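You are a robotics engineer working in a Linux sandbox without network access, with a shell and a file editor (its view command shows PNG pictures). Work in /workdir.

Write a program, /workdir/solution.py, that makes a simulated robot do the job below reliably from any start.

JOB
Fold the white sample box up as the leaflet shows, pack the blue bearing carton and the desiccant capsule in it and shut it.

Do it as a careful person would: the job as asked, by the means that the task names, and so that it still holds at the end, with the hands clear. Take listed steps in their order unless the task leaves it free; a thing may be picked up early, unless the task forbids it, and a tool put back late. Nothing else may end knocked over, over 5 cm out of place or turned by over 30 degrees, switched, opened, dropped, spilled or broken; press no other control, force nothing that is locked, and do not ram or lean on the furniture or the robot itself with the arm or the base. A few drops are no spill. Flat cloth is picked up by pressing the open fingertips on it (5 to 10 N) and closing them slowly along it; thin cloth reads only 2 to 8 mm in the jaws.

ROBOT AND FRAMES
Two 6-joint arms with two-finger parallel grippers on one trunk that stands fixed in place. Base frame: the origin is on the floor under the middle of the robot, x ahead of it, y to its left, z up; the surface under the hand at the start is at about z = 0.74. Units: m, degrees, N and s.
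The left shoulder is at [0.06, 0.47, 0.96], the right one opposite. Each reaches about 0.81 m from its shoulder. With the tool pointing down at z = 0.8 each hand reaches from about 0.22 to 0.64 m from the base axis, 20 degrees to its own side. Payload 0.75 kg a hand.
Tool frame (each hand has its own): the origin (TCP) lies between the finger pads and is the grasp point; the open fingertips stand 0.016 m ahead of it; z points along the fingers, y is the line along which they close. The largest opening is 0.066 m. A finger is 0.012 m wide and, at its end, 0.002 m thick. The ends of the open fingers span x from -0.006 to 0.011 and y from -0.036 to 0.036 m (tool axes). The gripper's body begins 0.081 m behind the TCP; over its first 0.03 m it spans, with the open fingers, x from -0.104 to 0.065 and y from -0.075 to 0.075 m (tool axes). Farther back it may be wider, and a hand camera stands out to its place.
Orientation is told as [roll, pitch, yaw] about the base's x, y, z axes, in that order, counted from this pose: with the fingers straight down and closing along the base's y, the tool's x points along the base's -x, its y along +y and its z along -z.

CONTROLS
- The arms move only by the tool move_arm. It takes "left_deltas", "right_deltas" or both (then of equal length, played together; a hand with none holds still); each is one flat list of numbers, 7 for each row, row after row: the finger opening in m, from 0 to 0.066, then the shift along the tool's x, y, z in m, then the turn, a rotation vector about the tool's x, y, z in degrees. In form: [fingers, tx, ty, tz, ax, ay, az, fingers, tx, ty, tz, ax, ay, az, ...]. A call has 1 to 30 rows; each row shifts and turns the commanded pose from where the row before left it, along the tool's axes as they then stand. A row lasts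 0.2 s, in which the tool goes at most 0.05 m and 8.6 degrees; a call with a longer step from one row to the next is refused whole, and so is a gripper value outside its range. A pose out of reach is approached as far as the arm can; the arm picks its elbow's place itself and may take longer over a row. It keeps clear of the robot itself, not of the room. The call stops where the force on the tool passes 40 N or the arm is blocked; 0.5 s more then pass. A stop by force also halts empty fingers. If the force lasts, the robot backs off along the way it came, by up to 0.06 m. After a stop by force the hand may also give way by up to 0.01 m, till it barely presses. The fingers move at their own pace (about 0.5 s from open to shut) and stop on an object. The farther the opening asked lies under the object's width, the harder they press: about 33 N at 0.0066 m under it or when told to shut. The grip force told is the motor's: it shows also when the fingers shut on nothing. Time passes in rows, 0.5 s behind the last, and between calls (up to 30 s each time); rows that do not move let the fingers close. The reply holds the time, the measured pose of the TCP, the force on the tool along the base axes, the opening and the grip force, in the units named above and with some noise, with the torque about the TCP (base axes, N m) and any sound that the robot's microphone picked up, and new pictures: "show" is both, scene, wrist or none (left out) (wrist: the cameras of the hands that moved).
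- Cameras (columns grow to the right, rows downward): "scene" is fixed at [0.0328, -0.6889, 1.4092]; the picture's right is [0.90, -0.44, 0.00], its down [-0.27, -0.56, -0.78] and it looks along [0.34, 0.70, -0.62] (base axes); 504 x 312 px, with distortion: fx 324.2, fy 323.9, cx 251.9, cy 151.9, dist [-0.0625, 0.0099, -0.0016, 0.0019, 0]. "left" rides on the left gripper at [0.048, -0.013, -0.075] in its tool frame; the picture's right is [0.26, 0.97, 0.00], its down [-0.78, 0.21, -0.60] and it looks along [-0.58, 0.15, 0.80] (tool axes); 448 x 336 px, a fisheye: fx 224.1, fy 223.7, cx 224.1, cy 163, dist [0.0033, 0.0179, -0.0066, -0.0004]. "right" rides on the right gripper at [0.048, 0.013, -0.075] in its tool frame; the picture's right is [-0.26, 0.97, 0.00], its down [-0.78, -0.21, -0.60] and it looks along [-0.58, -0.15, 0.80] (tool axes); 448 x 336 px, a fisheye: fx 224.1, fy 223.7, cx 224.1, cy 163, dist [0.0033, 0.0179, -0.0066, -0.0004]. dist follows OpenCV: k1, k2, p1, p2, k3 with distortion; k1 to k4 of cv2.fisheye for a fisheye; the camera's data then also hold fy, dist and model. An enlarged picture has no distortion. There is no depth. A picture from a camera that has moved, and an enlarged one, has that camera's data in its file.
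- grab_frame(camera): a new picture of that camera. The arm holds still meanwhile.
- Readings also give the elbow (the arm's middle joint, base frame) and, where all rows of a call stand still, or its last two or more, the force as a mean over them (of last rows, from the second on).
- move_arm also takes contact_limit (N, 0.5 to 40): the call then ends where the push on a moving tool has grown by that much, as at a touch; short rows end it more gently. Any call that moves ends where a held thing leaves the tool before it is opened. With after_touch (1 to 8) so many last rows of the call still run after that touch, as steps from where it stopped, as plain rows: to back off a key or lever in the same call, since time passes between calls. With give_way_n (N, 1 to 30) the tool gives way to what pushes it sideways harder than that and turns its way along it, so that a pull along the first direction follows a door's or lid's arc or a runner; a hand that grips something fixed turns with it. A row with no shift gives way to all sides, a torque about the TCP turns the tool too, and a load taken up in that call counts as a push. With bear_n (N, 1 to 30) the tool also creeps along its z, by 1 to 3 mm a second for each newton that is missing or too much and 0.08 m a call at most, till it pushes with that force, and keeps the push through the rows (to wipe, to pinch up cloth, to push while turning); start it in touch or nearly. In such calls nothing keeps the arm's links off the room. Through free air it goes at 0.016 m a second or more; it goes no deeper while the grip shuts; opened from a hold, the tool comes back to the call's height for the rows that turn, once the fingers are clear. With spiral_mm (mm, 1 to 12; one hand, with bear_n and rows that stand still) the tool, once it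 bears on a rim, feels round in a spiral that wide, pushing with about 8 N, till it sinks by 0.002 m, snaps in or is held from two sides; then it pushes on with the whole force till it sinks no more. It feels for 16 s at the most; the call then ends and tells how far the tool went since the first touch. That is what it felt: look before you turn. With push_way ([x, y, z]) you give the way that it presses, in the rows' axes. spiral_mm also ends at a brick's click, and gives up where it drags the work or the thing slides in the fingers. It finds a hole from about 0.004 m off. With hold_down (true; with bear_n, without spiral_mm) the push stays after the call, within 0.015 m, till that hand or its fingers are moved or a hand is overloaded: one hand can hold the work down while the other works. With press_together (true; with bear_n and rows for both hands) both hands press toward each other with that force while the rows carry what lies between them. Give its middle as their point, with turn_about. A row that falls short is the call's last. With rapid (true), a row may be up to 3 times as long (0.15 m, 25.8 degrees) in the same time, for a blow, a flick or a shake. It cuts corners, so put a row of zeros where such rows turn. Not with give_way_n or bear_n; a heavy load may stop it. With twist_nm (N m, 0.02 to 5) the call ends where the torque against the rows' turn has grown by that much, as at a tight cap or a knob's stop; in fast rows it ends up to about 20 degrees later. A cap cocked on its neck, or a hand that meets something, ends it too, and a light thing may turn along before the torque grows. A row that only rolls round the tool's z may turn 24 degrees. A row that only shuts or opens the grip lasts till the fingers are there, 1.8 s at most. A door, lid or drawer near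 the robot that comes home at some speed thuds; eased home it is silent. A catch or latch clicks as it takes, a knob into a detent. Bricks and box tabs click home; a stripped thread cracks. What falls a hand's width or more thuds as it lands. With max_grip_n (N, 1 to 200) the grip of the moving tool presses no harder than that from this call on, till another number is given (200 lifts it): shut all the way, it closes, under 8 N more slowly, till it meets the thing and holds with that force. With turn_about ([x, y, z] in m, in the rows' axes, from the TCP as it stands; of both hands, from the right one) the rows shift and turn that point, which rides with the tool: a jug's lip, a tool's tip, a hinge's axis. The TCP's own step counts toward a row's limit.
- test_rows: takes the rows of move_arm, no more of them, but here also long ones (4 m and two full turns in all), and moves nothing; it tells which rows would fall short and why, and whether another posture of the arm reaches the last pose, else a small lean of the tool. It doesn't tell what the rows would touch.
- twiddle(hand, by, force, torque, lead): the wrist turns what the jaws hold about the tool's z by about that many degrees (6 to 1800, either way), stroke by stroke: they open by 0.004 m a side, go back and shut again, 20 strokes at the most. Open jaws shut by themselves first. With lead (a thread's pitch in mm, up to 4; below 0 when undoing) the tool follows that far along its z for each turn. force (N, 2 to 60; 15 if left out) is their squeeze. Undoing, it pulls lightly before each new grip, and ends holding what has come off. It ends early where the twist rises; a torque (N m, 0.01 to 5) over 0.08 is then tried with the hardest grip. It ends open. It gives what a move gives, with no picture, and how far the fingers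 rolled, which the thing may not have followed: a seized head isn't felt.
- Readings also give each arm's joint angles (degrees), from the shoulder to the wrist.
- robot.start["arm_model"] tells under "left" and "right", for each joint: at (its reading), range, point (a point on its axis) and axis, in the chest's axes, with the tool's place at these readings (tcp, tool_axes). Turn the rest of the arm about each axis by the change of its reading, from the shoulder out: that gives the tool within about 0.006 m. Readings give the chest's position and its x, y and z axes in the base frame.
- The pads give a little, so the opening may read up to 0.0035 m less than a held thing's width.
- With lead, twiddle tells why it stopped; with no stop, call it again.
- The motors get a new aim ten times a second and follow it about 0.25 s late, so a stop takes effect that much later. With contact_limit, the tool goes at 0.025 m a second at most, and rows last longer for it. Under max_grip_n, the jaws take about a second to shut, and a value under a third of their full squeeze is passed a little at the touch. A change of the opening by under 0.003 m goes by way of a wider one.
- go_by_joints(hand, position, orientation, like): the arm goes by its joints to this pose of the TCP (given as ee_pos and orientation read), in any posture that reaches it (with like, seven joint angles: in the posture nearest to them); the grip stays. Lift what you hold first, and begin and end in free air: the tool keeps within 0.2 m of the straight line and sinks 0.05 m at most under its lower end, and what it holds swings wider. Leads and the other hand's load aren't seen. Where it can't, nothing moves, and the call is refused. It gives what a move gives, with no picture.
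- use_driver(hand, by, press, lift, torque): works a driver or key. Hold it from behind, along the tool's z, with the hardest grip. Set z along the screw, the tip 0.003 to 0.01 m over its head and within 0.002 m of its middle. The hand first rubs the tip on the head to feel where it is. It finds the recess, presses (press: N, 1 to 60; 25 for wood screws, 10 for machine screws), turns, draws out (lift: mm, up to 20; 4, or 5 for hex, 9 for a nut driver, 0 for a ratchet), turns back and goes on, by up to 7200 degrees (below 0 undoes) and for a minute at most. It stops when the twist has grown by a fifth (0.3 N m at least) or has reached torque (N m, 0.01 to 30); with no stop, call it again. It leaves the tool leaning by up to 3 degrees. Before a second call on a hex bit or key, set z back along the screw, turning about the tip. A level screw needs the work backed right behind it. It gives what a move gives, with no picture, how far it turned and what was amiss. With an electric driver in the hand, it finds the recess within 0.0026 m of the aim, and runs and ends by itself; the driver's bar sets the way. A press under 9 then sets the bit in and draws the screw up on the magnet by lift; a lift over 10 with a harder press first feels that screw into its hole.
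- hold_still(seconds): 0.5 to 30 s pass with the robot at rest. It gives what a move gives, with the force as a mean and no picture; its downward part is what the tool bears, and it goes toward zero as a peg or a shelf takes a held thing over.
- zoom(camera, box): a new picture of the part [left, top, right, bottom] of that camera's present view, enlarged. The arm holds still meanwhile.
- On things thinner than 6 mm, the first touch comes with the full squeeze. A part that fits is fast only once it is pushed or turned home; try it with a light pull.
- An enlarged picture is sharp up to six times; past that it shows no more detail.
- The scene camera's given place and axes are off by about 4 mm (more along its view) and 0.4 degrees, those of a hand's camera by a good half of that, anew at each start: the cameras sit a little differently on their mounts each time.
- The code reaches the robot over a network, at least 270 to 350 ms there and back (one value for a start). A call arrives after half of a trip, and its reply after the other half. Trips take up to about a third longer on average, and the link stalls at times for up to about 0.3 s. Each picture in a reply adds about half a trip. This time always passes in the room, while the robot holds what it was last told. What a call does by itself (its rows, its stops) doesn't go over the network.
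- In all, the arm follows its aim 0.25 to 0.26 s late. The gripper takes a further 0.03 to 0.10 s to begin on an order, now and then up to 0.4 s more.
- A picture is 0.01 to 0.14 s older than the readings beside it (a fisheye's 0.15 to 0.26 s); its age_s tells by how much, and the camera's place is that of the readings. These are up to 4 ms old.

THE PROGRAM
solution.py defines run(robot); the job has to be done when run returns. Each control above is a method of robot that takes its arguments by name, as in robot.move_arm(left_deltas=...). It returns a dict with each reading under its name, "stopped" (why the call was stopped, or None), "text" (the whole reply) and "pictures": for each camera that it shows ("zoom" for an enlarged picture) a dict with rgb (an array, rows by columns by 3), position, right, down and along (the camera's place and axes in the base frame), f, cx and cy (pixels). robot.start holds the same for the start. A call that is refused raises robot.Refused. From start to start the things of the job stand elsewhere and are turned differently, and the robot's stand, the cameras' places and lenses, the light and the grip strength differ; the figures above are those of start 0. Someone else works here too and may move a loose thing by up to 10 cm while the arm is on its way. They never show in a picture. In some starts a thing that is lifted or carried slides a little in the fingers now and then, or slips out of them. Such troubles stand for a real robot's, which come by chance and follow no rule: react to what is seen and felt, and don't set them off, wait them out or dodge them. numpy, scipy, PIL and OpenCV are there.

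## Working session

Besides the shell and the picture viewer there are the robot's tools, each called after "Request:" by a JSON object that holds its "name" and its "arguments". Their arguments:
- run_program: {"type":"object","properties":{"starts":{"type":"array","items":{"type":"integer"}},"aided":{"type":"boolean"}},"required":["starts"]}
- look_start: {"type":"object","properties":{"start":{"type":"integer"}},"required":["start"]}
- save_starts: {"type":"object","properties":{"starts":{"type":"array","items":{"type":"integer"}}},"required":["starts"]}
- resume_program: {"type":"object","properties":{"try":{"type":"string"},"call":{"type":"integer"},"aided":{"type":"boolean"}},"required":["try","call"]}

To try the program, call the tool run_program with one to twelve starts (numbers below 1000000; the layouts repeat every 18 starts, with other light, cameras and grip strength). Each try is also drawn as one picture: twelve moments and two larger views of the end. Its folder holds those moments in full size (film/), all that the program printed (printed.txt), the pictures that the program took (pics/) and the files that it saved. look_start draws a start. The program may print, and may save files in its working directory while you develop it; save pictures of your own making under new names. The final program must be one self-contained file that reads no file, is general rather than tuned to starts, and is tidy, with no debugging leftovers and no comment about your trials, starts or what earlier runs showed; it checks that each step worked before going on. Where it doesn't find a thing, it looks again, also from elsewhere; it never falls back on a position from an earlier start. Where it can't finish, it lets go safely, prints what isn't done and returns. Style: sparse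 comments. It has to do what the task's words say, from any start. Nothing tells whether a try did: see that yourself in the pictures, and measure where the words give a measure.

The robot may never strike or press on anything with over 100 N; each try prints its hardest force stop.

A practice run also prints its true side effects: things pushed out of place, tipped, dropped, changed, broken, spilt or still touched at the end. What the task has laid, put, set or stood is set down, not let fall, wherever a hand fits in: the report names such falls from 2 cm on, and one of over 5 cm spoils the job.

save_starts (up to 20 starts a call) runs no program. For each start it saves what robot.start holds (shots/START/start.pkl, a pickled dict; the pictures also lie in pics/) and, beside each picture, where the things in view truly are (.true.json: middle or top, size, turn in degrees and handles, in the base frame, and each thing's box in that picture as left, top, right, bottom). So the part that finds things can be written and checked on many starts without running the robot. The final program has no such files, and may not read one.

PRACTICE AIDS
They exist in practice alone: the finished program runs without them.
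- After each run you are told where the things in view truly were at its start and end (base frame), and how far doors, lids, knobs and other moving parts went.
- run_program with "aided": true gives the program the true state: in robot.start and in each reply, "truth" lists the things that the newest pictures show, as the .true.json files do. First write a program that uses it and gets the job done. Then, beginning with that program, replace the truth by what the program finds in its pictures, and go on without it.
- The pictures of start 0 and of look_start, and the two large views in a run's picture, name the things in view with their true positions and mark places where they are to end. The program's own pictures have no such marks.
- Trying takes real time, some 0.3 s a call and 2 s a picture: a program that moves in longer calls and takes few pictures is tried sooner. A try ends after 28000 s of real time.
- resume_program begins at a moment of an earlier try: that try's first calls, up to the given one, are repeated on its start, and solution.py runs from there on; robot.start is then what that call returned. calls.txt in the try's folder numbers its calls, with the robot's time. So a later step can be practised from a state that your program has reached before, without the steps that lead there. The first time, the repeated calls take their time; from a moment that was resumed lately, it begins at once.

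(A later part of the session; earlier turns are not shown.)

```bash
cd /workdir && cat src/70_plan.py && cat my/e4.py && cat build.py
```

```text
# ---------------------------------------------------------------- the job, step by step

WORK_Y = -0.073
PLACES = {"carton": -38, "capsule": 17}
GRIP_LEAN, GRIP_HEIGHT = 28, 8
SURVEY = [(-20, 50, 160, 0, 0, 20), (-50, 100, 130, 50, -10, 10), (-20, 30, 130, -30, 15, 25),
          (10, 20, 110, 60, -25, 25), (-20, 100, 140, 20, 22, -5)]


class Unfinished(Exception):
    pass


class Job(Folder):
    def __init__(self, robot):
        super().__init__(robot)
        self.scene = View(robot.start["pictures"]["scene"])
        self.items, self.table_views = {}, []

    # ------------------------------------------------------------ seeing

    def scene_view(self):
        corners = np.array([self.box.at(x, y, z) for x in (-150, 150) for y in (-340, 200) for z in (0, 110)])
        pixels = self.scene.project(corners)
        return self.rig.view("scene", np.clip(np.r_[pixels.min(0), pixels.max(0)], 0, np.tile(self.scene.size - 1, 2)))

    def viewpoint(self, hand, k=0):
        s = OWN_SIDE[hand]
        raised = hand == "right" and self.box.angles["back"] + self.box.angles["lid"] > 15
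        x, y, z, lean = ((0, 0, 0, -20), (70, -30, 30, -24), (0, 40, 20, -15), (20, 0, 90, -15))[k]
        place = vec(265 + x, s * (115 + y + 85 * raised), 160 + z + 90 * raised) * MM + (0, WORK_Y, TABLE)
        return Pose(place, aim(0, lean, -2 - 20 * s), OPEN)

    def look(self, *hinges):
        """Finds the box anew, and the angles of these creases; in doubt from more places, at last with both hands."""
        views = []
        for k in range(4):
            if k == 2:
                views = []
                for hand in HANDS:
                    self.release(hand)
            free = [hand for hand, arm in self.rig.arms.items() if not arm.goal.force.any()]
            for hand in free:
                arm, pose = self.rig.arms[hand], self.viewpoint(hand, k)
                if arm.reaches(pose) and np.linalg.norm(pose.p - arm.goal.p) > 0.02:
                    self.go(hand, pose, height=(pose.p[2] - TABLE) / MM)
            views += [self.scene_view() if k < 3 else self.rig.view("scene")] + [self.rig.view(hand) for hand in free]
            box, sure = track(self.box, views, hinges, *((110, 28) if k < 2 else (280, 60)))
            if sure or (box and k >= 2):
                self.box = box
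                return
        raise Unfinished("find the box")

    def check_unmoved(self):
        box, _ = track(self.box, [self.scene_view()] + [self.rig.view(hand) for hand in HANDS], ())
        if box and np.hypot(box.x - self.box.x, box.y - self.box.y) > 0.02:
            self.box = box
            raise Trouble("the blank has been moved")

    def survey(self):
        """Learns from the flat blank where the cameras and the fingers truly are; anew if the blank is moved meanwhile."""
        calibration = self.rig.calibration
        before = calibration.x
        for _ in range(3):
            calibration.x, calibration.sightings, calibration.tips = before, [], []
            for hand in HANDS:
                self.stand_by(hand)
            self.find_blank()
            began = self.sight(self.scene_view(), 2)
            counts = [self.fly_over(hand) for hand in ("right", "left")]
            if min(counts) >= 3 and (not began or self.sight(self.scene_view(), 2)):
                return
        raise Unfinished("measure the blank")

    def find_blank(self):
        self.box = find_blank(self.rig.view("scene"))
        for hand, y in (("right", -0.15), ("left", 0.05), ("right", -0.3), ("left", 0.2)):
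            if self.box is None:
                self.go(hand, Pose((0.28, y, TABLE + 0.24), aim(0, -15), OPEN), height=200)
                self.box = find_blank(self.rig.view(hand))
                self.stand_by(hand)
        if self.box is None:
            raise Unfinished("find the blank")

    def sight(self, view, doubt):
        info = locate_camera(view, self.box, doubt)
        return info is not None and self.rig.calibration.add(view, self.box, info)

    def fly_over(self, hand):
        """Sights the blank from several poses of a hand; gives the number of good sightings."""
        s, good = OWN_SIDE[hand], 0
        middle = vec((self.box.x + 0.35) / 2, self.box.y / 2, TABLE)
        poses = [Pose(middle + vec(x, s * y, z) * MM, aim(-s * yaw, lean_x, -s * lean_y), OPEN)
                 for x, y, z, yaw, lean_x, lean_y in SURVEY]
        for pose in filter(self.rig.arms[hand].reaches, poses + [self.viewpoint(hand)]):
            self.move(hand, pose, free=True, rest=1)
            good += self.sight(self.rig.view(hand), 2 if good else 8)
        self.stand_by(hand)
        return good

    # ------------------------------------------------------------ trying till it holds

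    def let_go(self, hand):
        """Takes the push off a hand and draws it back along its fingers."""
        arm = self.rig.arms[hand]
        here = arm.pose
        here.gap = min(OPEN, here.gap + 0.015) if here.gap > 0.001 else 0
        if here.p[2] < TABLE + 0.25:
            back = here.shifted(-here.R[:, 2] * 0.045 + EZ * 0.005)
            self.move(hand, [here, back, back.shifted(EZ * 0.03)], step=12)

    def release(self, hand):
        here = self.rig.arms[hand].goal
        if here.force.any():
            here = here.but(force=np.zeros(3))
            self.move(hand, [here, here.shifted(EZ * 0.02)], step=8)

    def back_off(self):
        for _ in range(3):
            try:
                for hand in HANDS:
                    self.let_go(hand)
                return
            except Trouble:
                pass

    def achieve(self, what, done, act, check, tries=4, enough=None):
        """Acts and checks, again and again till the step is done."""
        for _ in range(tries):
            if done():
                return
            try:
                act()
            except Trouble as trouble:
                print(f"trying to {what}: {trouble}")
                self.back_off()
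            check()
        if not (enough or done)():
            raise Unfinished(what)

    def bend(self, what, hinges, least, act, enough=None, tries=4, also=()):
        def reached(angle):
            return lambda: sum(self.box.angles[h] for h in hinges) >= angle

        self.achieve(what, reached(least), act, lambda: self.look(*hinges, *also), tries, reached(enough or least))

    def bring(self, x, within=6):
        """Gets the box to where the hands have room for the next step."""
        def near(times):
            return lambda: (abs(self.box.x - x) < within * times * MM and abs(self.box.y - WORK_Y) < 16 * times * MM
                            and abs(self.box.yaw / DEG) < 4.5 * times)

        def slide():
            for hand in HANDS:
                self.release(hand)
            if self.box.rolled:
                self.pull(x, WORK_Y, 0)
            else:
                self.drag(x, WORK_Y, 0, self.check_unmoved if not near(4)() else lambda: None)

        self.achieve("slide the box into place", near(1), slide, self.look, 5, near(2))

    # ------------------------------------------------------------ the carton and the capsule

    def grip(self, x, y, z, yaw, gap):
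        return Pose((x, y, TABLE + z * MM), rz(yaw * DEG) @ aim(90, 0, -GRIP_LEAN), gap * MM)

    def grip_yaw(self, name):
        """The turn of the jaws that suits the thing, the arm's reach and the other thing."""
        x, y, yaw = self.items[name]
        turns = np.arange(-90, 41, 10.0) if name == "capsule" else wrap(yaw / DEG, 90) + vec(-90, 0, 90)

        def cost(turn):
            pose = self.grip(x, y, GRIP_HEIGHT, turn, 66)
            q = self.rig.left.joints(pose)
            margin = np.minimum(q - JOINT_RANGE[:, 0], JOINT_RANGE[:, 1] - q).min() / DEG
            room = min([np.linalg.norm(pose.p[:2] + s * 0.04 * pose.R[:2, 1] - other[:2]) / MM
                        for n, other in self.items.items() if n != name for s in (1, -1)] + [55])
            corners = (np.vstack(hand_parts("left", OPEN)) - TIP) @ pose.R.T + pose.p
            headroom = np.maximum(corners[:, 0] - PLATE_EDGE, corners[:, 2] - PLATE_TOP).min() / MM
            return abs(turn + 5) + 20 * max(0, 8 - margin) + 5 * (55 - room) + 10 * max(0, 20 - headroom)

        return min(turns, key=cost)

    def pick(self, name):
        """Homes in on the thing from above, looking again till it stays put; gives the turn of the jaws."""
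        width = ITEM_WIDTH[name]
        for _ in range(5):
            aimed, turn = self.items[name], self.grip_yaw(name)
            self.go("left", self.grip(*aimed[:2], 62, turn, 66), height=100)
            seen = locate_item(name, self.rig.view("left"), aimed)
            if seen is None:
                raise Trouble(f"the {name} is not where it was")
            self.items[name] = seen
            if np.linalg.norm((seen - aimed)[:2]) < 0.006 and abs(self.grip_yaw(name) - turn) < 12:
                break
        else:
            raise Trouble(f"the {name} does not stay put")
        turn, gap = self.grip_yaw(name), min(66, width + 20)
        self.move("left", [self.grip(*seen[:2], z, turn, gap) for z in (40, GRIP_HEIGHT)], step=8, rest=1)
        self.move("left", self.grip(*seen[:2], GRIP_HEIGHT, turn, 0), rest=2)
        self.check_hold(name)
        return turn

    def check_hold(self, name):
        if abs(self.rig.left.gap / MM - ITEM_WIDTH[name] + 1) > 5:
            raise Trouble(f"the {name} is not square in the fingers")

    def carry(self, name, route, floor, yaw):
        """Takes a thing along a route of (x, y, height in mm) and sets it down at the end of it, or else where it stood."""
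        turn = self.pick(name)
        (x, y, _), start = route[-1], self.items[name][:2]
        route = [(min(start[0], route[0][0]), max(start[1], route[0][1]), 27)] + route + [(x, y, floor + 12)]
        path = [self.grip(*start, GRIP_HEIGHT + 27, turn, 0)] + [self.grip(*p, GRIP_HEIGHT + h, yaw, 0) for *p, h in route]
        try:
            self.move("left", path, step=15, turn=5, carrying=True)
        except Trouble:
            self.check_hold(name)
            here = self.rig.left.pose.p
            self.move("left", path[int(np.argmin([np.linalg.norm(pose.p - here) for pose in path]))::-1], step=15, turn=5)
            self.set_down(name, *start, 0, turn)
            raise
        self.check_hold(name)
        self.set_down(name, x, y, floor, yaw)

    def set_down(self, name, x, y, floor, yaw):
        z, gap = GRIP_HEIGHT + floor, ITEM_WIDTH[name] + 11
        self.move("left", self.grip(x, y, z - 1, yaw, 0), step=4, rest=2, carrying=True)
        self.move("left", [self.grip(x, y, z, yaw, gap)] * 3 + [self.grip(x, y, 70, yaw, gap)], step=10)
        self.items[name] = vec(x, y, yaw * DEG)

    def find_items(self):
        """Looks the table over for both things, from more places if need be."""
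        missing, self.table_views = set(PLACES), []
        for x, y, lean in ((0.3, 0.17, -10), (0.3, 0.02, -20), (0.3, 0.3, 0), (0.22, 0.17, 0), (0.37, 0.1, -20), (0.3, -0.04, -10)):
            self.go("left", Pose((x, y, TABLE + 0.21), aim(0, -12, lean), OPEN), height=180)
            self.table_views = [self.rig.view("left")] + self.table_views + [self.rig.view("scene")]
            for name in PLACES:
                seen = spot_item(name, self.table_views, self.items.get(name))
                if seen is not None:
                    self.items[name] = seen
                    missing.discard(name)
            if not missing:
                return
        # A thing that was felt to its place in the box and shows nowhere else is hidden by the walls or by glare.
        for name in missing:
            if not (name in self.items and self.box.rolled and self.packed(name)):
                raise Unfinished(f"find the {name}")

    def in_the_way(self, p):
        return p[1] < 0.165 or (abs(p[0] - 0.345) < 0.072 and p[1] < 0.3)

    def park(self, name):
        others = [p[:2] for n, p in self.items.items() if n != name]
        spots = [vec(x, y) for y in np.arange(0.19, 0.36, 0.02) for x in np.arange(0.25, 0.54, 0.01)]
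        spots = [p for p in spots if not any(self.in_the_way(p + d) for d in ((0.012, -0.012), (-0.012, -0.012)))
                 and all(np.linalg.norm(p - other) > 0.085 for other in others)]
        spots.sort(key=lambda p: np.linalg.norm((p - (0.43, 0.19)) * (1, 2)))
        spot = next((p for p in spots if bare_table(p, self.table_views, self.items[name])), None)
        if spot is None:
            raise Unfinished(f"find room for the {name}")
        self.carry(name, [(*spot, 27)], 0, 0)

    def clear_table(self):
        self.stand_by("right")
        self.find_items()
        for name in sorted(PLACES, key=lambda n: -self.items[n][1]):
            self.achieve(f"move the {name} aside", lambda: not self.in_the_way(self.items[name]),
                         lambda: self.park(name), self.find_items)

    def packed(self, name):
        x, y, _ = self.box.local(vec(*self.items[name][:2], TABLE))
        reach = ITEM_WIDTH[name] / 2
        return abs(x) + reach < 62 and -78 < y - reach and y + reach < 52

    def pack(self):
        def put(name):
            route = [(*self.box.at(0, y, 0)[:2], h) for y, h in ((150, 27), (128, 62), (min(PLACES[name] + 40, 20), 62), (PLACES[name], 45))]
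            self.carry(name, route, 2.8, self.box.yaw / DEG)

        def check():
            self.look()
            self.find_items()

        self.find_items()
        for name in PLACES:
            self.achieve(f"pack the {name}", lambda: self.packed(name), lambda: put(name), check)

    # ------------------------------------------------------------ the leaflet's steps

    def sides_up(self):
        for side in ("near", "far"):
            self.bend(f"crease the {side} side", [side], 6.5, lambda: (self.bring(0.343, 8), self.crease_side(side)), tries=6)
        for side, x in (("far", 0.338), ("near", 0.372)):
            self.bend(f"raise the {side} side", [side], 82, lambda: (self.bring(x), self.raise_side(side)), 76,
                      also=[side + " front ear", side + " back ear"])

    def hold_floor(self, hand):
        spot, R = ((0, -45, 3), aim(0, 0, 30)) if hand == "right" else ((0, 20, 3), aim(90, 0, -20))
        if not self.rig.arms[hand].goal.force.any():
            self.hold(hand, self.at(spot, R, force=(0, 0, -HOLD)))

    def ears_in(self, end):
        hand, holder = HANDS if end == "front" else HANDS[::-1]
        self.release(hand)
        for side in SIDES:
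            self.bend(f"fold the {side} {end} ear", [f"{side} {end} ear"], 78,
                      lambda: (self.hold_floor(holder), self.fold_ear(hand, side, end)), 70, also=[side] * (end == "front"))

    def front_up(self):
        for side in ("near", "far"):
            self.bend(f"straighten the {side} side", [side], 83,
                      lambda: (self.hold_floor("right"), self.straighten_side("left", side, 35)), 76, 2)
        self.bend("lift the front edge", ["front", "top", "inner"], 14,
                  lambda: (self.hold_floor("right"), self.prise("front")), tries=6)
        self.bend("raise the front wall", ["front"], 33,
                  lambda: (self.hold_floor("right"), self.raise_front()), also=["top", "inner"])

    def front_rolled(self):
        def bent():
            return self.box.angles["top"] + self.box.angles["inner"]

        def roll():
            self.hold_floor("right")
            if not self.box.rolled:
                self.roll_front()
            else:
                self.go("left", self.at((0, 68, 66), aim(0), 34), height=70)
            self.pinch_front()
            self.seat_tabs()

        def check():
            self.look("front", "top", "inner")
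            if self.box.rolled:
                self.box.angles.update(LOCKED)
            else:
                self.rig.clicks = 0

        least = max(42, bent() + 12)
        self.achieve("crease the top of the front wall", lambda: bent() > least,
                     lambda: (self.hold_floor("right"), self.crease_top()), check, 3, lambda: bent() > 35)
        self.achieve("roll the front wall till its tabs click", lambda: self.box.rolled and self.rig.clicks >= 2, roll, check)

    def back_up(self):
        self.release("right")
        self.bend("lift the lid's edge", ["back", "lid"], 7, lambda: (self.hold_floor("left"), self.prise("back")), tries=6)
        self.bend("raise the back wall", ["back", "lid"], 30, lambda: (self.hold_floor("left"), self.raise_back()))

    def lid_folded(self):
        lid = ["back", "lid"]
        for side in SIDES:
            wing = [side + " wing"]
            self.bend(f"fold the {side} wing", wing, 50,
                      lambda: (self.bring(0.353), self.hold_floor("left"), self.fold_wing(side)), also=lid)
            self.bend(f"fold the {side} wing in", wing, 87,
                      lambda: (self.bring(0.353), self.hold_floor("left"), self.flatten_wing(side)), 84, also=lid)
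        self.bend("fold the flap", ["flap"], 42, lambda: (self.hold_floor("left"), self.fold_flap()), also=lid)

    def shut(self):
        def within(gap):
            angles = self.box.angles
            return angles["back"] > 80 and angles["back"] + angles["lid"] > 180 - gap and angles["flap"] > 70

        def close():
            if not within(13):
                self.lower_lid()
                self.tuck_flap()
            self.press_lid()

        self.achieve("shut the lid", lambda: within(3), close, lambda: self.look("back", "lid", "flap"), enough=lambda: within(5))

    # ------------------------------------------------------------ the whole

    def steps(self):
        return [
            ("measure the blank", self.survey),
            ("make room on the table", self.clear_table),
            ("slide the blank between the hands", lambda: (self.look(), self.bring(0.345, 15), self.survey())),
            ("raise the sides", self.sides_up),
            ("fold the front ears in", lambda: (self.bring(0.345), self.ears_in("front"))),
            ("raise the front wall", self.front_up),
            ("roll the front wall", self.front_rolled),
            ("fold the back ears in", lambda: (self.bring(0.353), self.ears_in("back"))),
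            ("raise the back wall", self.back_up),
            ("fold the lid's wings and flap", self.lid_folded),
            ("pack the carton and the capsule", lambda: (self.release("left"), self.pack())),
            ("shut the box", self.shut),
        ]

    def persist(self, what, step):
        """Takes a step up again from a new look if a move between its tries goes wrong."""
        for again in range(3):
            try:
                if again and self.box:
                    self.look()
                return step()
            except (Trouble, self.rig.robot.Refused) as trouble:
                print(f"trying to {what}: {trouble}")
                self.rig.anchor()
                self.back_off()
        raise Unfinished(what)

    def withdraw(self):
        for hand in HANDS:
            try:
                self.release(hand)
                self.stand_by(hand)
            except (Trouble, self.rig.robot.Refused):
                self.back_off()


def run(robot):
    job = Job(robot)
    steps = job.steps()
    try:
        while steps:
            job.persist(*steps[0])
            steps.pop(0)
        print("The box is folded, packed and shut.")
    except Unfinished as failure:
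        print(f"Could not {failure}. Not done: {'; '.join(what for what, _ in steps)}.")
    job.withdraw()
def experiment(robot):
    whole(robot)
import sys,glob
s=''.join(open(f).read() for f in sorted(glob.glob('/workdir/src/*.py')))
if len(sys.argv)>1:
    s+='\n'+open('/workdir/my/dev.py').read()+'\n'+open(sys.argv[1]).read()
open('/workdir/solution.py','w').write(s.rstrip()+'\n')
compile(s,'solution.py','exec')
```

```bash
cd /workdir && cat src/20_model.py src/35_hand.py src/40_robot.py
```

```text
# ---------------------------------------------------------------- the blank
# Box frame: origin on the table under the middle of the floor panel, y toward the rolled front wall,
# x toward the "far" side wall. Outlines are in mm, anticlockwise.

HALF = 1.4 * MM


def mirrored(points):
    return [(-x, y) for x, y in points[::-1]]


def both_halves(points):
    return points + mirrored(points)


def make_panels():
    """name: (parent, point on the hinge, hinge axis, outline)"""
    panels = {
        "floor": (None, (0, 0), (1, 0), both_halves([(76.5, -81.6), (76.5, 81.6)])),
        "front": ("floor", (0, 81.6), (1, 0), both_halves([(76.5, 81.6), (77.8, 87.7), (77.8, 131.7), (73.6, 131.7)])),
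        "top": ("front", (0, 130.7), (1, 0), both_halves([(73.6, 131.7), (73.5, 137.4)])),
        "inner": ("top", (0, 137.4), (1, 0), both_halves(
            [(73.5, 137.4), (70.7, 185.9), (59.7, 185.9), (57.5, 188.9), (26.6, 188.9), (24.2, 185.9)])),
        "back": ("floor", (0, -81.6), (-1, 0), both_halves([(72.4, -131.2), (76.2, -131.2), (76.2, -81.6)])),
        "lid": ("back", (0, -130.7), (-1, 0), both_halves(
            [(67, -284.6), (72.4, -284.6), (72.4, -277.5), (72.4, -137.5), (72.4, -131.2)])),
        "flap": ("lid", (0, -283.6), (-1, 0), both_halves([(55.1, -324.7), (67, -284.6)])),
    }
    for side, s in (("far", 1), ("near", -1)):
        flip = list if s > 0 else mirrored
        panels[side] = ("floor", (76.5 * s, 0), (0, -s), flip(
            [(76.5, -79), (80.2, -79), (123.3, -79), (125.2, -79), (125.2, 79), (123.3, 79), (80.2, 79), (76.5, 79)]))
        panels[side + " front ear"] = (side, (0, 78.2), (1, 0), flip(
            [(80.2, 79), (123.3, 79), (123.3, 119.5), (113.4, 139.3), (80.2, 139.3)]))
        panels[side + " back ear"] = (side, (0, -78.2), (-1, 0), flip(
            [(80.2, -134.2), (113.3, -134.2), (123.3, -114.3), (123.3, -79), (80.2, -79)]))
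        panels[side + " wing"] = ("lid", (71.9 * s, 0), (0, -s), flip(
            [(72.4, -277.5), (112.6, -261), (112.6, -181.8), (104.9, -166.2), (96.7, -153.5), (88, -144),
             (80, -138.7), (72.4, -137.5)]))
    return {name: (parent, vec(*pivot, 0) * MM, vec(*axis, 0), np.array(outline) * MM)
            for name, (parent, pivot, axis, outline) in panels.items()}


PANELS = make_panels()
NAMES = list(PANELS)
HINGES = NAMES[1:]
SLOTS = [np.array([(a, 73.7), (a, 78.7), (b, 78.7), (b, 73.7)]) * MM for a, b in ((23.5, 60.6), (-60.6, -23.5))]


def within(outline, p):
    return cv2.pointPolygonTest((outline / MM).astype(np.float32), (float(p[0] / MM), float(p[1] / MM)), False) > 0


def sample_edges(step=4 * MM):
    """Points along all outlines: panel, place, outward normal, and the panel across a crease (-1 at a cut)."""
    found = []
    for k, name in enumerate(NAMES):
        for outline in [PANELS[name][3]] + (SLOTS if name == "floor" else []):
            for a, b in zip(outline, np.roll(outline, -1, 0)):
                length = np.linalg.norm(b - a)
                if length < 7 * MM:
                    continue
                along = (b - a) / length
                out = vec(along[1], -along[0])
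                n = max(1, int((length - 3 * MM) / step))
                for s in (np.arange(n) + 0.5) / n * (length - 3 * MM) + 1.5 * MM:
                    p = a + s * along
                    across = [j for j, m in enumerate(NAMES) if j != k and within(PANELS[m][3], p + out * 0.6 * MM)]
                    found.append((k, [*p, 0], [*out, 0], across[0] if across else -1))
    return [np.array(column) for column in zip(*found)]


EDGE_PANEL, EDGE_POINT, EDGE_OUT, EDGE_ACROSS = sample_edges()


class Box:
    """Place of the box on the table and the angle of each crease (degrees)."""

    def __init__(self, x=0.0, y=0.0, yaw=0.0, angles=None):
        self.x, self.y, self.yaw = x, y, yaw
        self.angles = dict.fromkeys(HINGES, 0.0) | (angles or {})

    def copy(self, angles=None):
        return Box(self.x, self.y, self.yaw, self.angles | (angles or {}))

    @property
    def R(self):
        return rz(self.yaw)

    @property
    def rolled(self):
        """The front wall springs half open unless the inner wall holds it."""
        return self.angles["front"] > 78

    def at(self, x, y, z):
        """A point given in mm in the box frame, in the base frame."""
        return vec(self.x, self.y, TABLE) + self.R @ vec(x, y, z) * MM

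    def local(self, p):
        return self.R.T @ (p - vec(self.x, self.y, TABLE)) / MM

    def frames(self):
        """For each panel, what carries a point of the flat blank's mid-plane to the base frame."""
        frames = {"floor": (self.R, vec(self.x, self.y, TABLE + HALF))}
        for name in HINGES:
            parent, pivot, axis, _ = PANELS[name]
            R, t = frames[parent]
            turn = rotation(axis * self.angles[name] * DEG)
            frames[name] = (R @ turn, t + R @ (pivot - turn @ pivot))
        return frames


# ---------------------------------------------------------------- the shape of the arms

def block(x0, x1, y0, y1, z0, z1):
    return np.array([(x, y, z) for x in (x0, x1) for y in (y0, y1) for z in (z0, z1)], float)


FINGER = np.array([(x, y, z) for z, xs, ys in ((16, (-1, 8.8), (0, 2.5)), (-41, (-24, 24), (4, 25)),
                                               (-51, (-25, 25), (4.5, 25.5))) for x in xs for y in ys])
FINGER_ROOT = block(-20, 20, 5, 25.5, -81, -51)
BODY = [np.r_[block(-20, 20, -76, 76, -104, -76), block(-34, 34, -20, 20, -104, -98)],
        block(-24, 24, -22, 22, -160, -104),
        block(-24, 24, -32, 32, -225, -160),
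        np.r_[block(-107, -100, -22, 22, -122, -95), block(-70, -62, -22, 22, -138, -113)],
        block(-70, -24, -12, 12, -138, -122)]
LENS = block(38, 64, -13, 13, -92, -66)


def hand_parts(hand, gap):
    """Convex pieces of a hand in its tool frame; the first two are the fingers."""
    sides = [(part + EY * gap / MM / 2) * vec(1, s, 1) for part in (FINGER, FINGER_ROOT) for s in (1, -1)]
    return [part * MM for part in sides + BODY + [LENS + EY * (13 if hand == "right" else -13)]]


def arm_parts(hand, q, gap):
    p, R, axes, points = forward(hand, q)
    parts = [part @ R.T + p for part in hand_parts(hand, gap)]
    for a, b in ((points[2], points[3]), (points[1], points[2])):
        along = unit(b - a)
        frame = np.array([along, axes[1], np.cross(along, axes[1])])
        parts.append(block(-0.03, np.linalg.norm(b - a) + 0.02, -0.04, 0.04, -0.035, 0.035) @ frame + a)
    return parts


# ---------------------------------------------------------------- moving the arms

PLAY = vec(0.08, 0.7, 0.45, 0.15, 0.25, 0.22) * DEG
SAG = vec(0, 1.1, 0.4, 0.25, 0.2, -0.05) * DEG
STIFFNESS = vec(45, 230, 200, 12, 37, 10)


class Pose:
    """Where the point between the fingertips is to be, the tool's axes, the opening and the push (N)."""

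    def __init__(self, p, R, gap, force=(0, 0, 0)):
        self.p, self.R, self.gap, self.force = np.array(p, float), R, gap, np.array(force, float)

    def but(self, **changes):
        return Pose(**(vars(self) | changes))

    def shifted(self, d):
        return self.but(p=self.p + d)

    def toward(self, other, t):
        return Pose(self.p + (other.p - self.p) * t, rotation(rotvec(other.R @ self.R.T) * t) @ self.R,
                    other.gap, self.force + (other.force - self.force) * t)


class Arm:
    """Turns true poses into rows, allowing for the readings' offsets and the joints' play and softness."""

    def __init__(self, hand, calibration, reply):
        self.hand, self.calibration = hand, calibration
        self.read(reply)
        self.sag = SAG.copy()

    def read(self, reply):
        h = self.hand
        R = Rot.from_euler("xyz", reply[h + "_orientation"], degrees=True).as_matrix() @ DOWN
        self.q, self.readings = inverse(h, np.array(reply[h + "_ee_pos"]), R), reply[h + "_joint angles"]
        self.gap, self.force = reply[h + "_finger_gap"], np.array(reply[h + "_ft_force"])

    def resync(self, commanded):
        self.commanded = commanded
        self.lag = np.zeros(6)
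        self.wanted = self.q
        self.goal = self.pose

    @property
    def pose(self):
        p, R = forward(self.hand, self.q + self.calibration.offsets(self.hand))[:2]
        return Pose(p + R @ TIP, R, self.gap)

    def joints(self, pose):
        return inverse(self.hand, pose.p - pose.R @ TIP, pose.R) - self.calibration.offsets(self.hand)

    def reaches(self, pose):
        return in_range(self.joints(pose))

    def row(self, pose):
        q = self.joints(pose)
        self.lag = np.clip(self.lag + 3 * (q - self.wanted), -PLAY, PLAY)
        _, _, axes, points = forward(self.hand, q)
        give = np.cross(axes, pose.p - points) @ pose.force / STIFFNESS
        p, R = forward(self.hand, q + self.lag - self.sag + give)[:2]
        p0, R0 = self.commanded
        shift, turn = R0.T @ (p - p0), rotvec(R0.T @ R)
        scale = min(1.0, 0.048 / (np.linalg.norm(shift) + 1e-9), 8.4 * DEG / (np.linalg.norm(turn) + 1e-9))
        shift, turn = shift * scale, turn * scale
        self.commanded, self.wanted, self.goal = (p0 + R0 @ shift, R0 @ rotation(turn)), q, pose
        return [float(v) for v in (np.clip(pose.gap, 0, OPEN), *shift, *turn / DEG)]

    def learn(self):
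        """After a move through free air: takes up a share of what the joints fell short by."""
        self.sag += 0.4 * np.clip(self.q - self.wanted, -0.6 * DEG, 0.6 * DEG)


class Rig:
    def __init__(self, robot):
        self.robot = robot
        self.calibration = Calibration()
        self.arms = {h: Arm(h, self.calibration, robot.start) for h in HANDS}
        self.left, self.right = self.arms["left"], self.arms["right"]
        self.clicks = 0
        self.anchor()

    def anchor(self):
        """Commands the poses that the arms stand in; at the start and after a stop it is not known what they aim at."""
        for h, arm in self.arms.items():
            p, R = forward(h, arm.q - arm.sag)[:2]
            try:
                self.take(self.robot.go_by_joints(hand=h, position=p.tolist(), like=list(arm.readings),
                                                  orientation=Rot.from_matrix(R @ DOWN).as_euler("xyz", degrees=True).tolist()))
            except self.robot.Refused:
                p, R = forward(h, arm.q)[:2]
            arm.resync((p, R))

    def take(self, reply):
        self.clicks += str(reply.get("heard")).count("click")
        for arm in self.arms.values():
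            arm.read(reply)
        return reply

    def move(self, step=30.0, turn=7.0, rest=0, free=False, carrying=False, **paths):
        """Takes each named hand through its poses, by at most step mm and turn degrees a row."""
        paths = {h: path if isinstance(path, list) else [path] for h, path in paths.items()}
        plan, last = [], {h: self.arms[h].goal for h in paths}
        for k in range(max(map(len, paths.values()))):
            legs = {h: (last[h], path[min(k, len(path) - 1)]) for h, path in paths.items()}
            n = int(np.ceil(max(max(np.linalg.norm(b.p - a.p) / MM / step, np.linalg.norm(b.force - a.force) / 4,
                                    np.linalg.norm(rotvec(b.R @ a.R.T)) / DEG / turn, 0.5)
                                for a, b in legs.values()) - 1e-6))
            plan += [{h: a.toward(b, (i + 1) / n) for h, (a, b) in legs.items()} for i in range(n)]
            last = plan[-1]
        plan += [last] * rest
        for poses in plan:
            for h, pose in poses.items():
                if not self.arms[h].reaches(pose):
                    raise Trouble(f"the {h} hand cannot reach {pose.p.round(3)}")
        while plan:
            plan = plan[self.play(plan[:30], carrying):]
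        if free:
            for h in paths:
                self.arms[h].learn()

    def play(self, plan, carrying):
        """One call to the robot; gives the number of rows that were done."""
        goals = {h: arm.goal for h, arm in self.arms.items()}
        call = {h + "_deltas": sum((self.arms[h].row(poses[h]) for poses in plan), []) for h in plan[0]}
        reply = self.take(self.robot.move_arm(**call))
        stopped = reply["stopped"]
        if stopped:
            self.anchor()
            if carrying or "left the tool" not in stopped:
                raise Trouble(stopped)
            # Card that eases off the fingers counts as a lost hold, and the stop takes the push off both hands.
            row = re.search(r"row (\d+)", stopped)
            done = int(np.clip(int(row[1]), 1, len(plan))) if row else len(plan)
            self.move(step=5, **(goals | plan[done - 1]))
            return done
        for h in plan[0]:
            if f"{h} hand out of reach" in reply["text"]:
                self.anchor()
                raise Trouble(f"the {h} hand fell short")
        return len(plan)

    def view(self, camera, window=None):
        """A new picture, or an enlarged part of it, with its camera where the calibration puts it."""
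        if window is None:
            view = View(self.robot.grab_frame(camera=camera)["pictures"][camera])
        else:
            view = View(self.robot.zoom(camera=camera, box=[int(v) for v in window])["pictures"]["zoom"])
        if camera in HANDS:
            view.hand, view.q = camera, self.arms[camera].q
        view.arms = [part for h, arm in self.arms.items()
                     for part in arm_parts(h, arm.q + self.calibration.offsets(h), arm.gap)]
        view.clear = unhidden(self.calibration.place(view))
        return view
```

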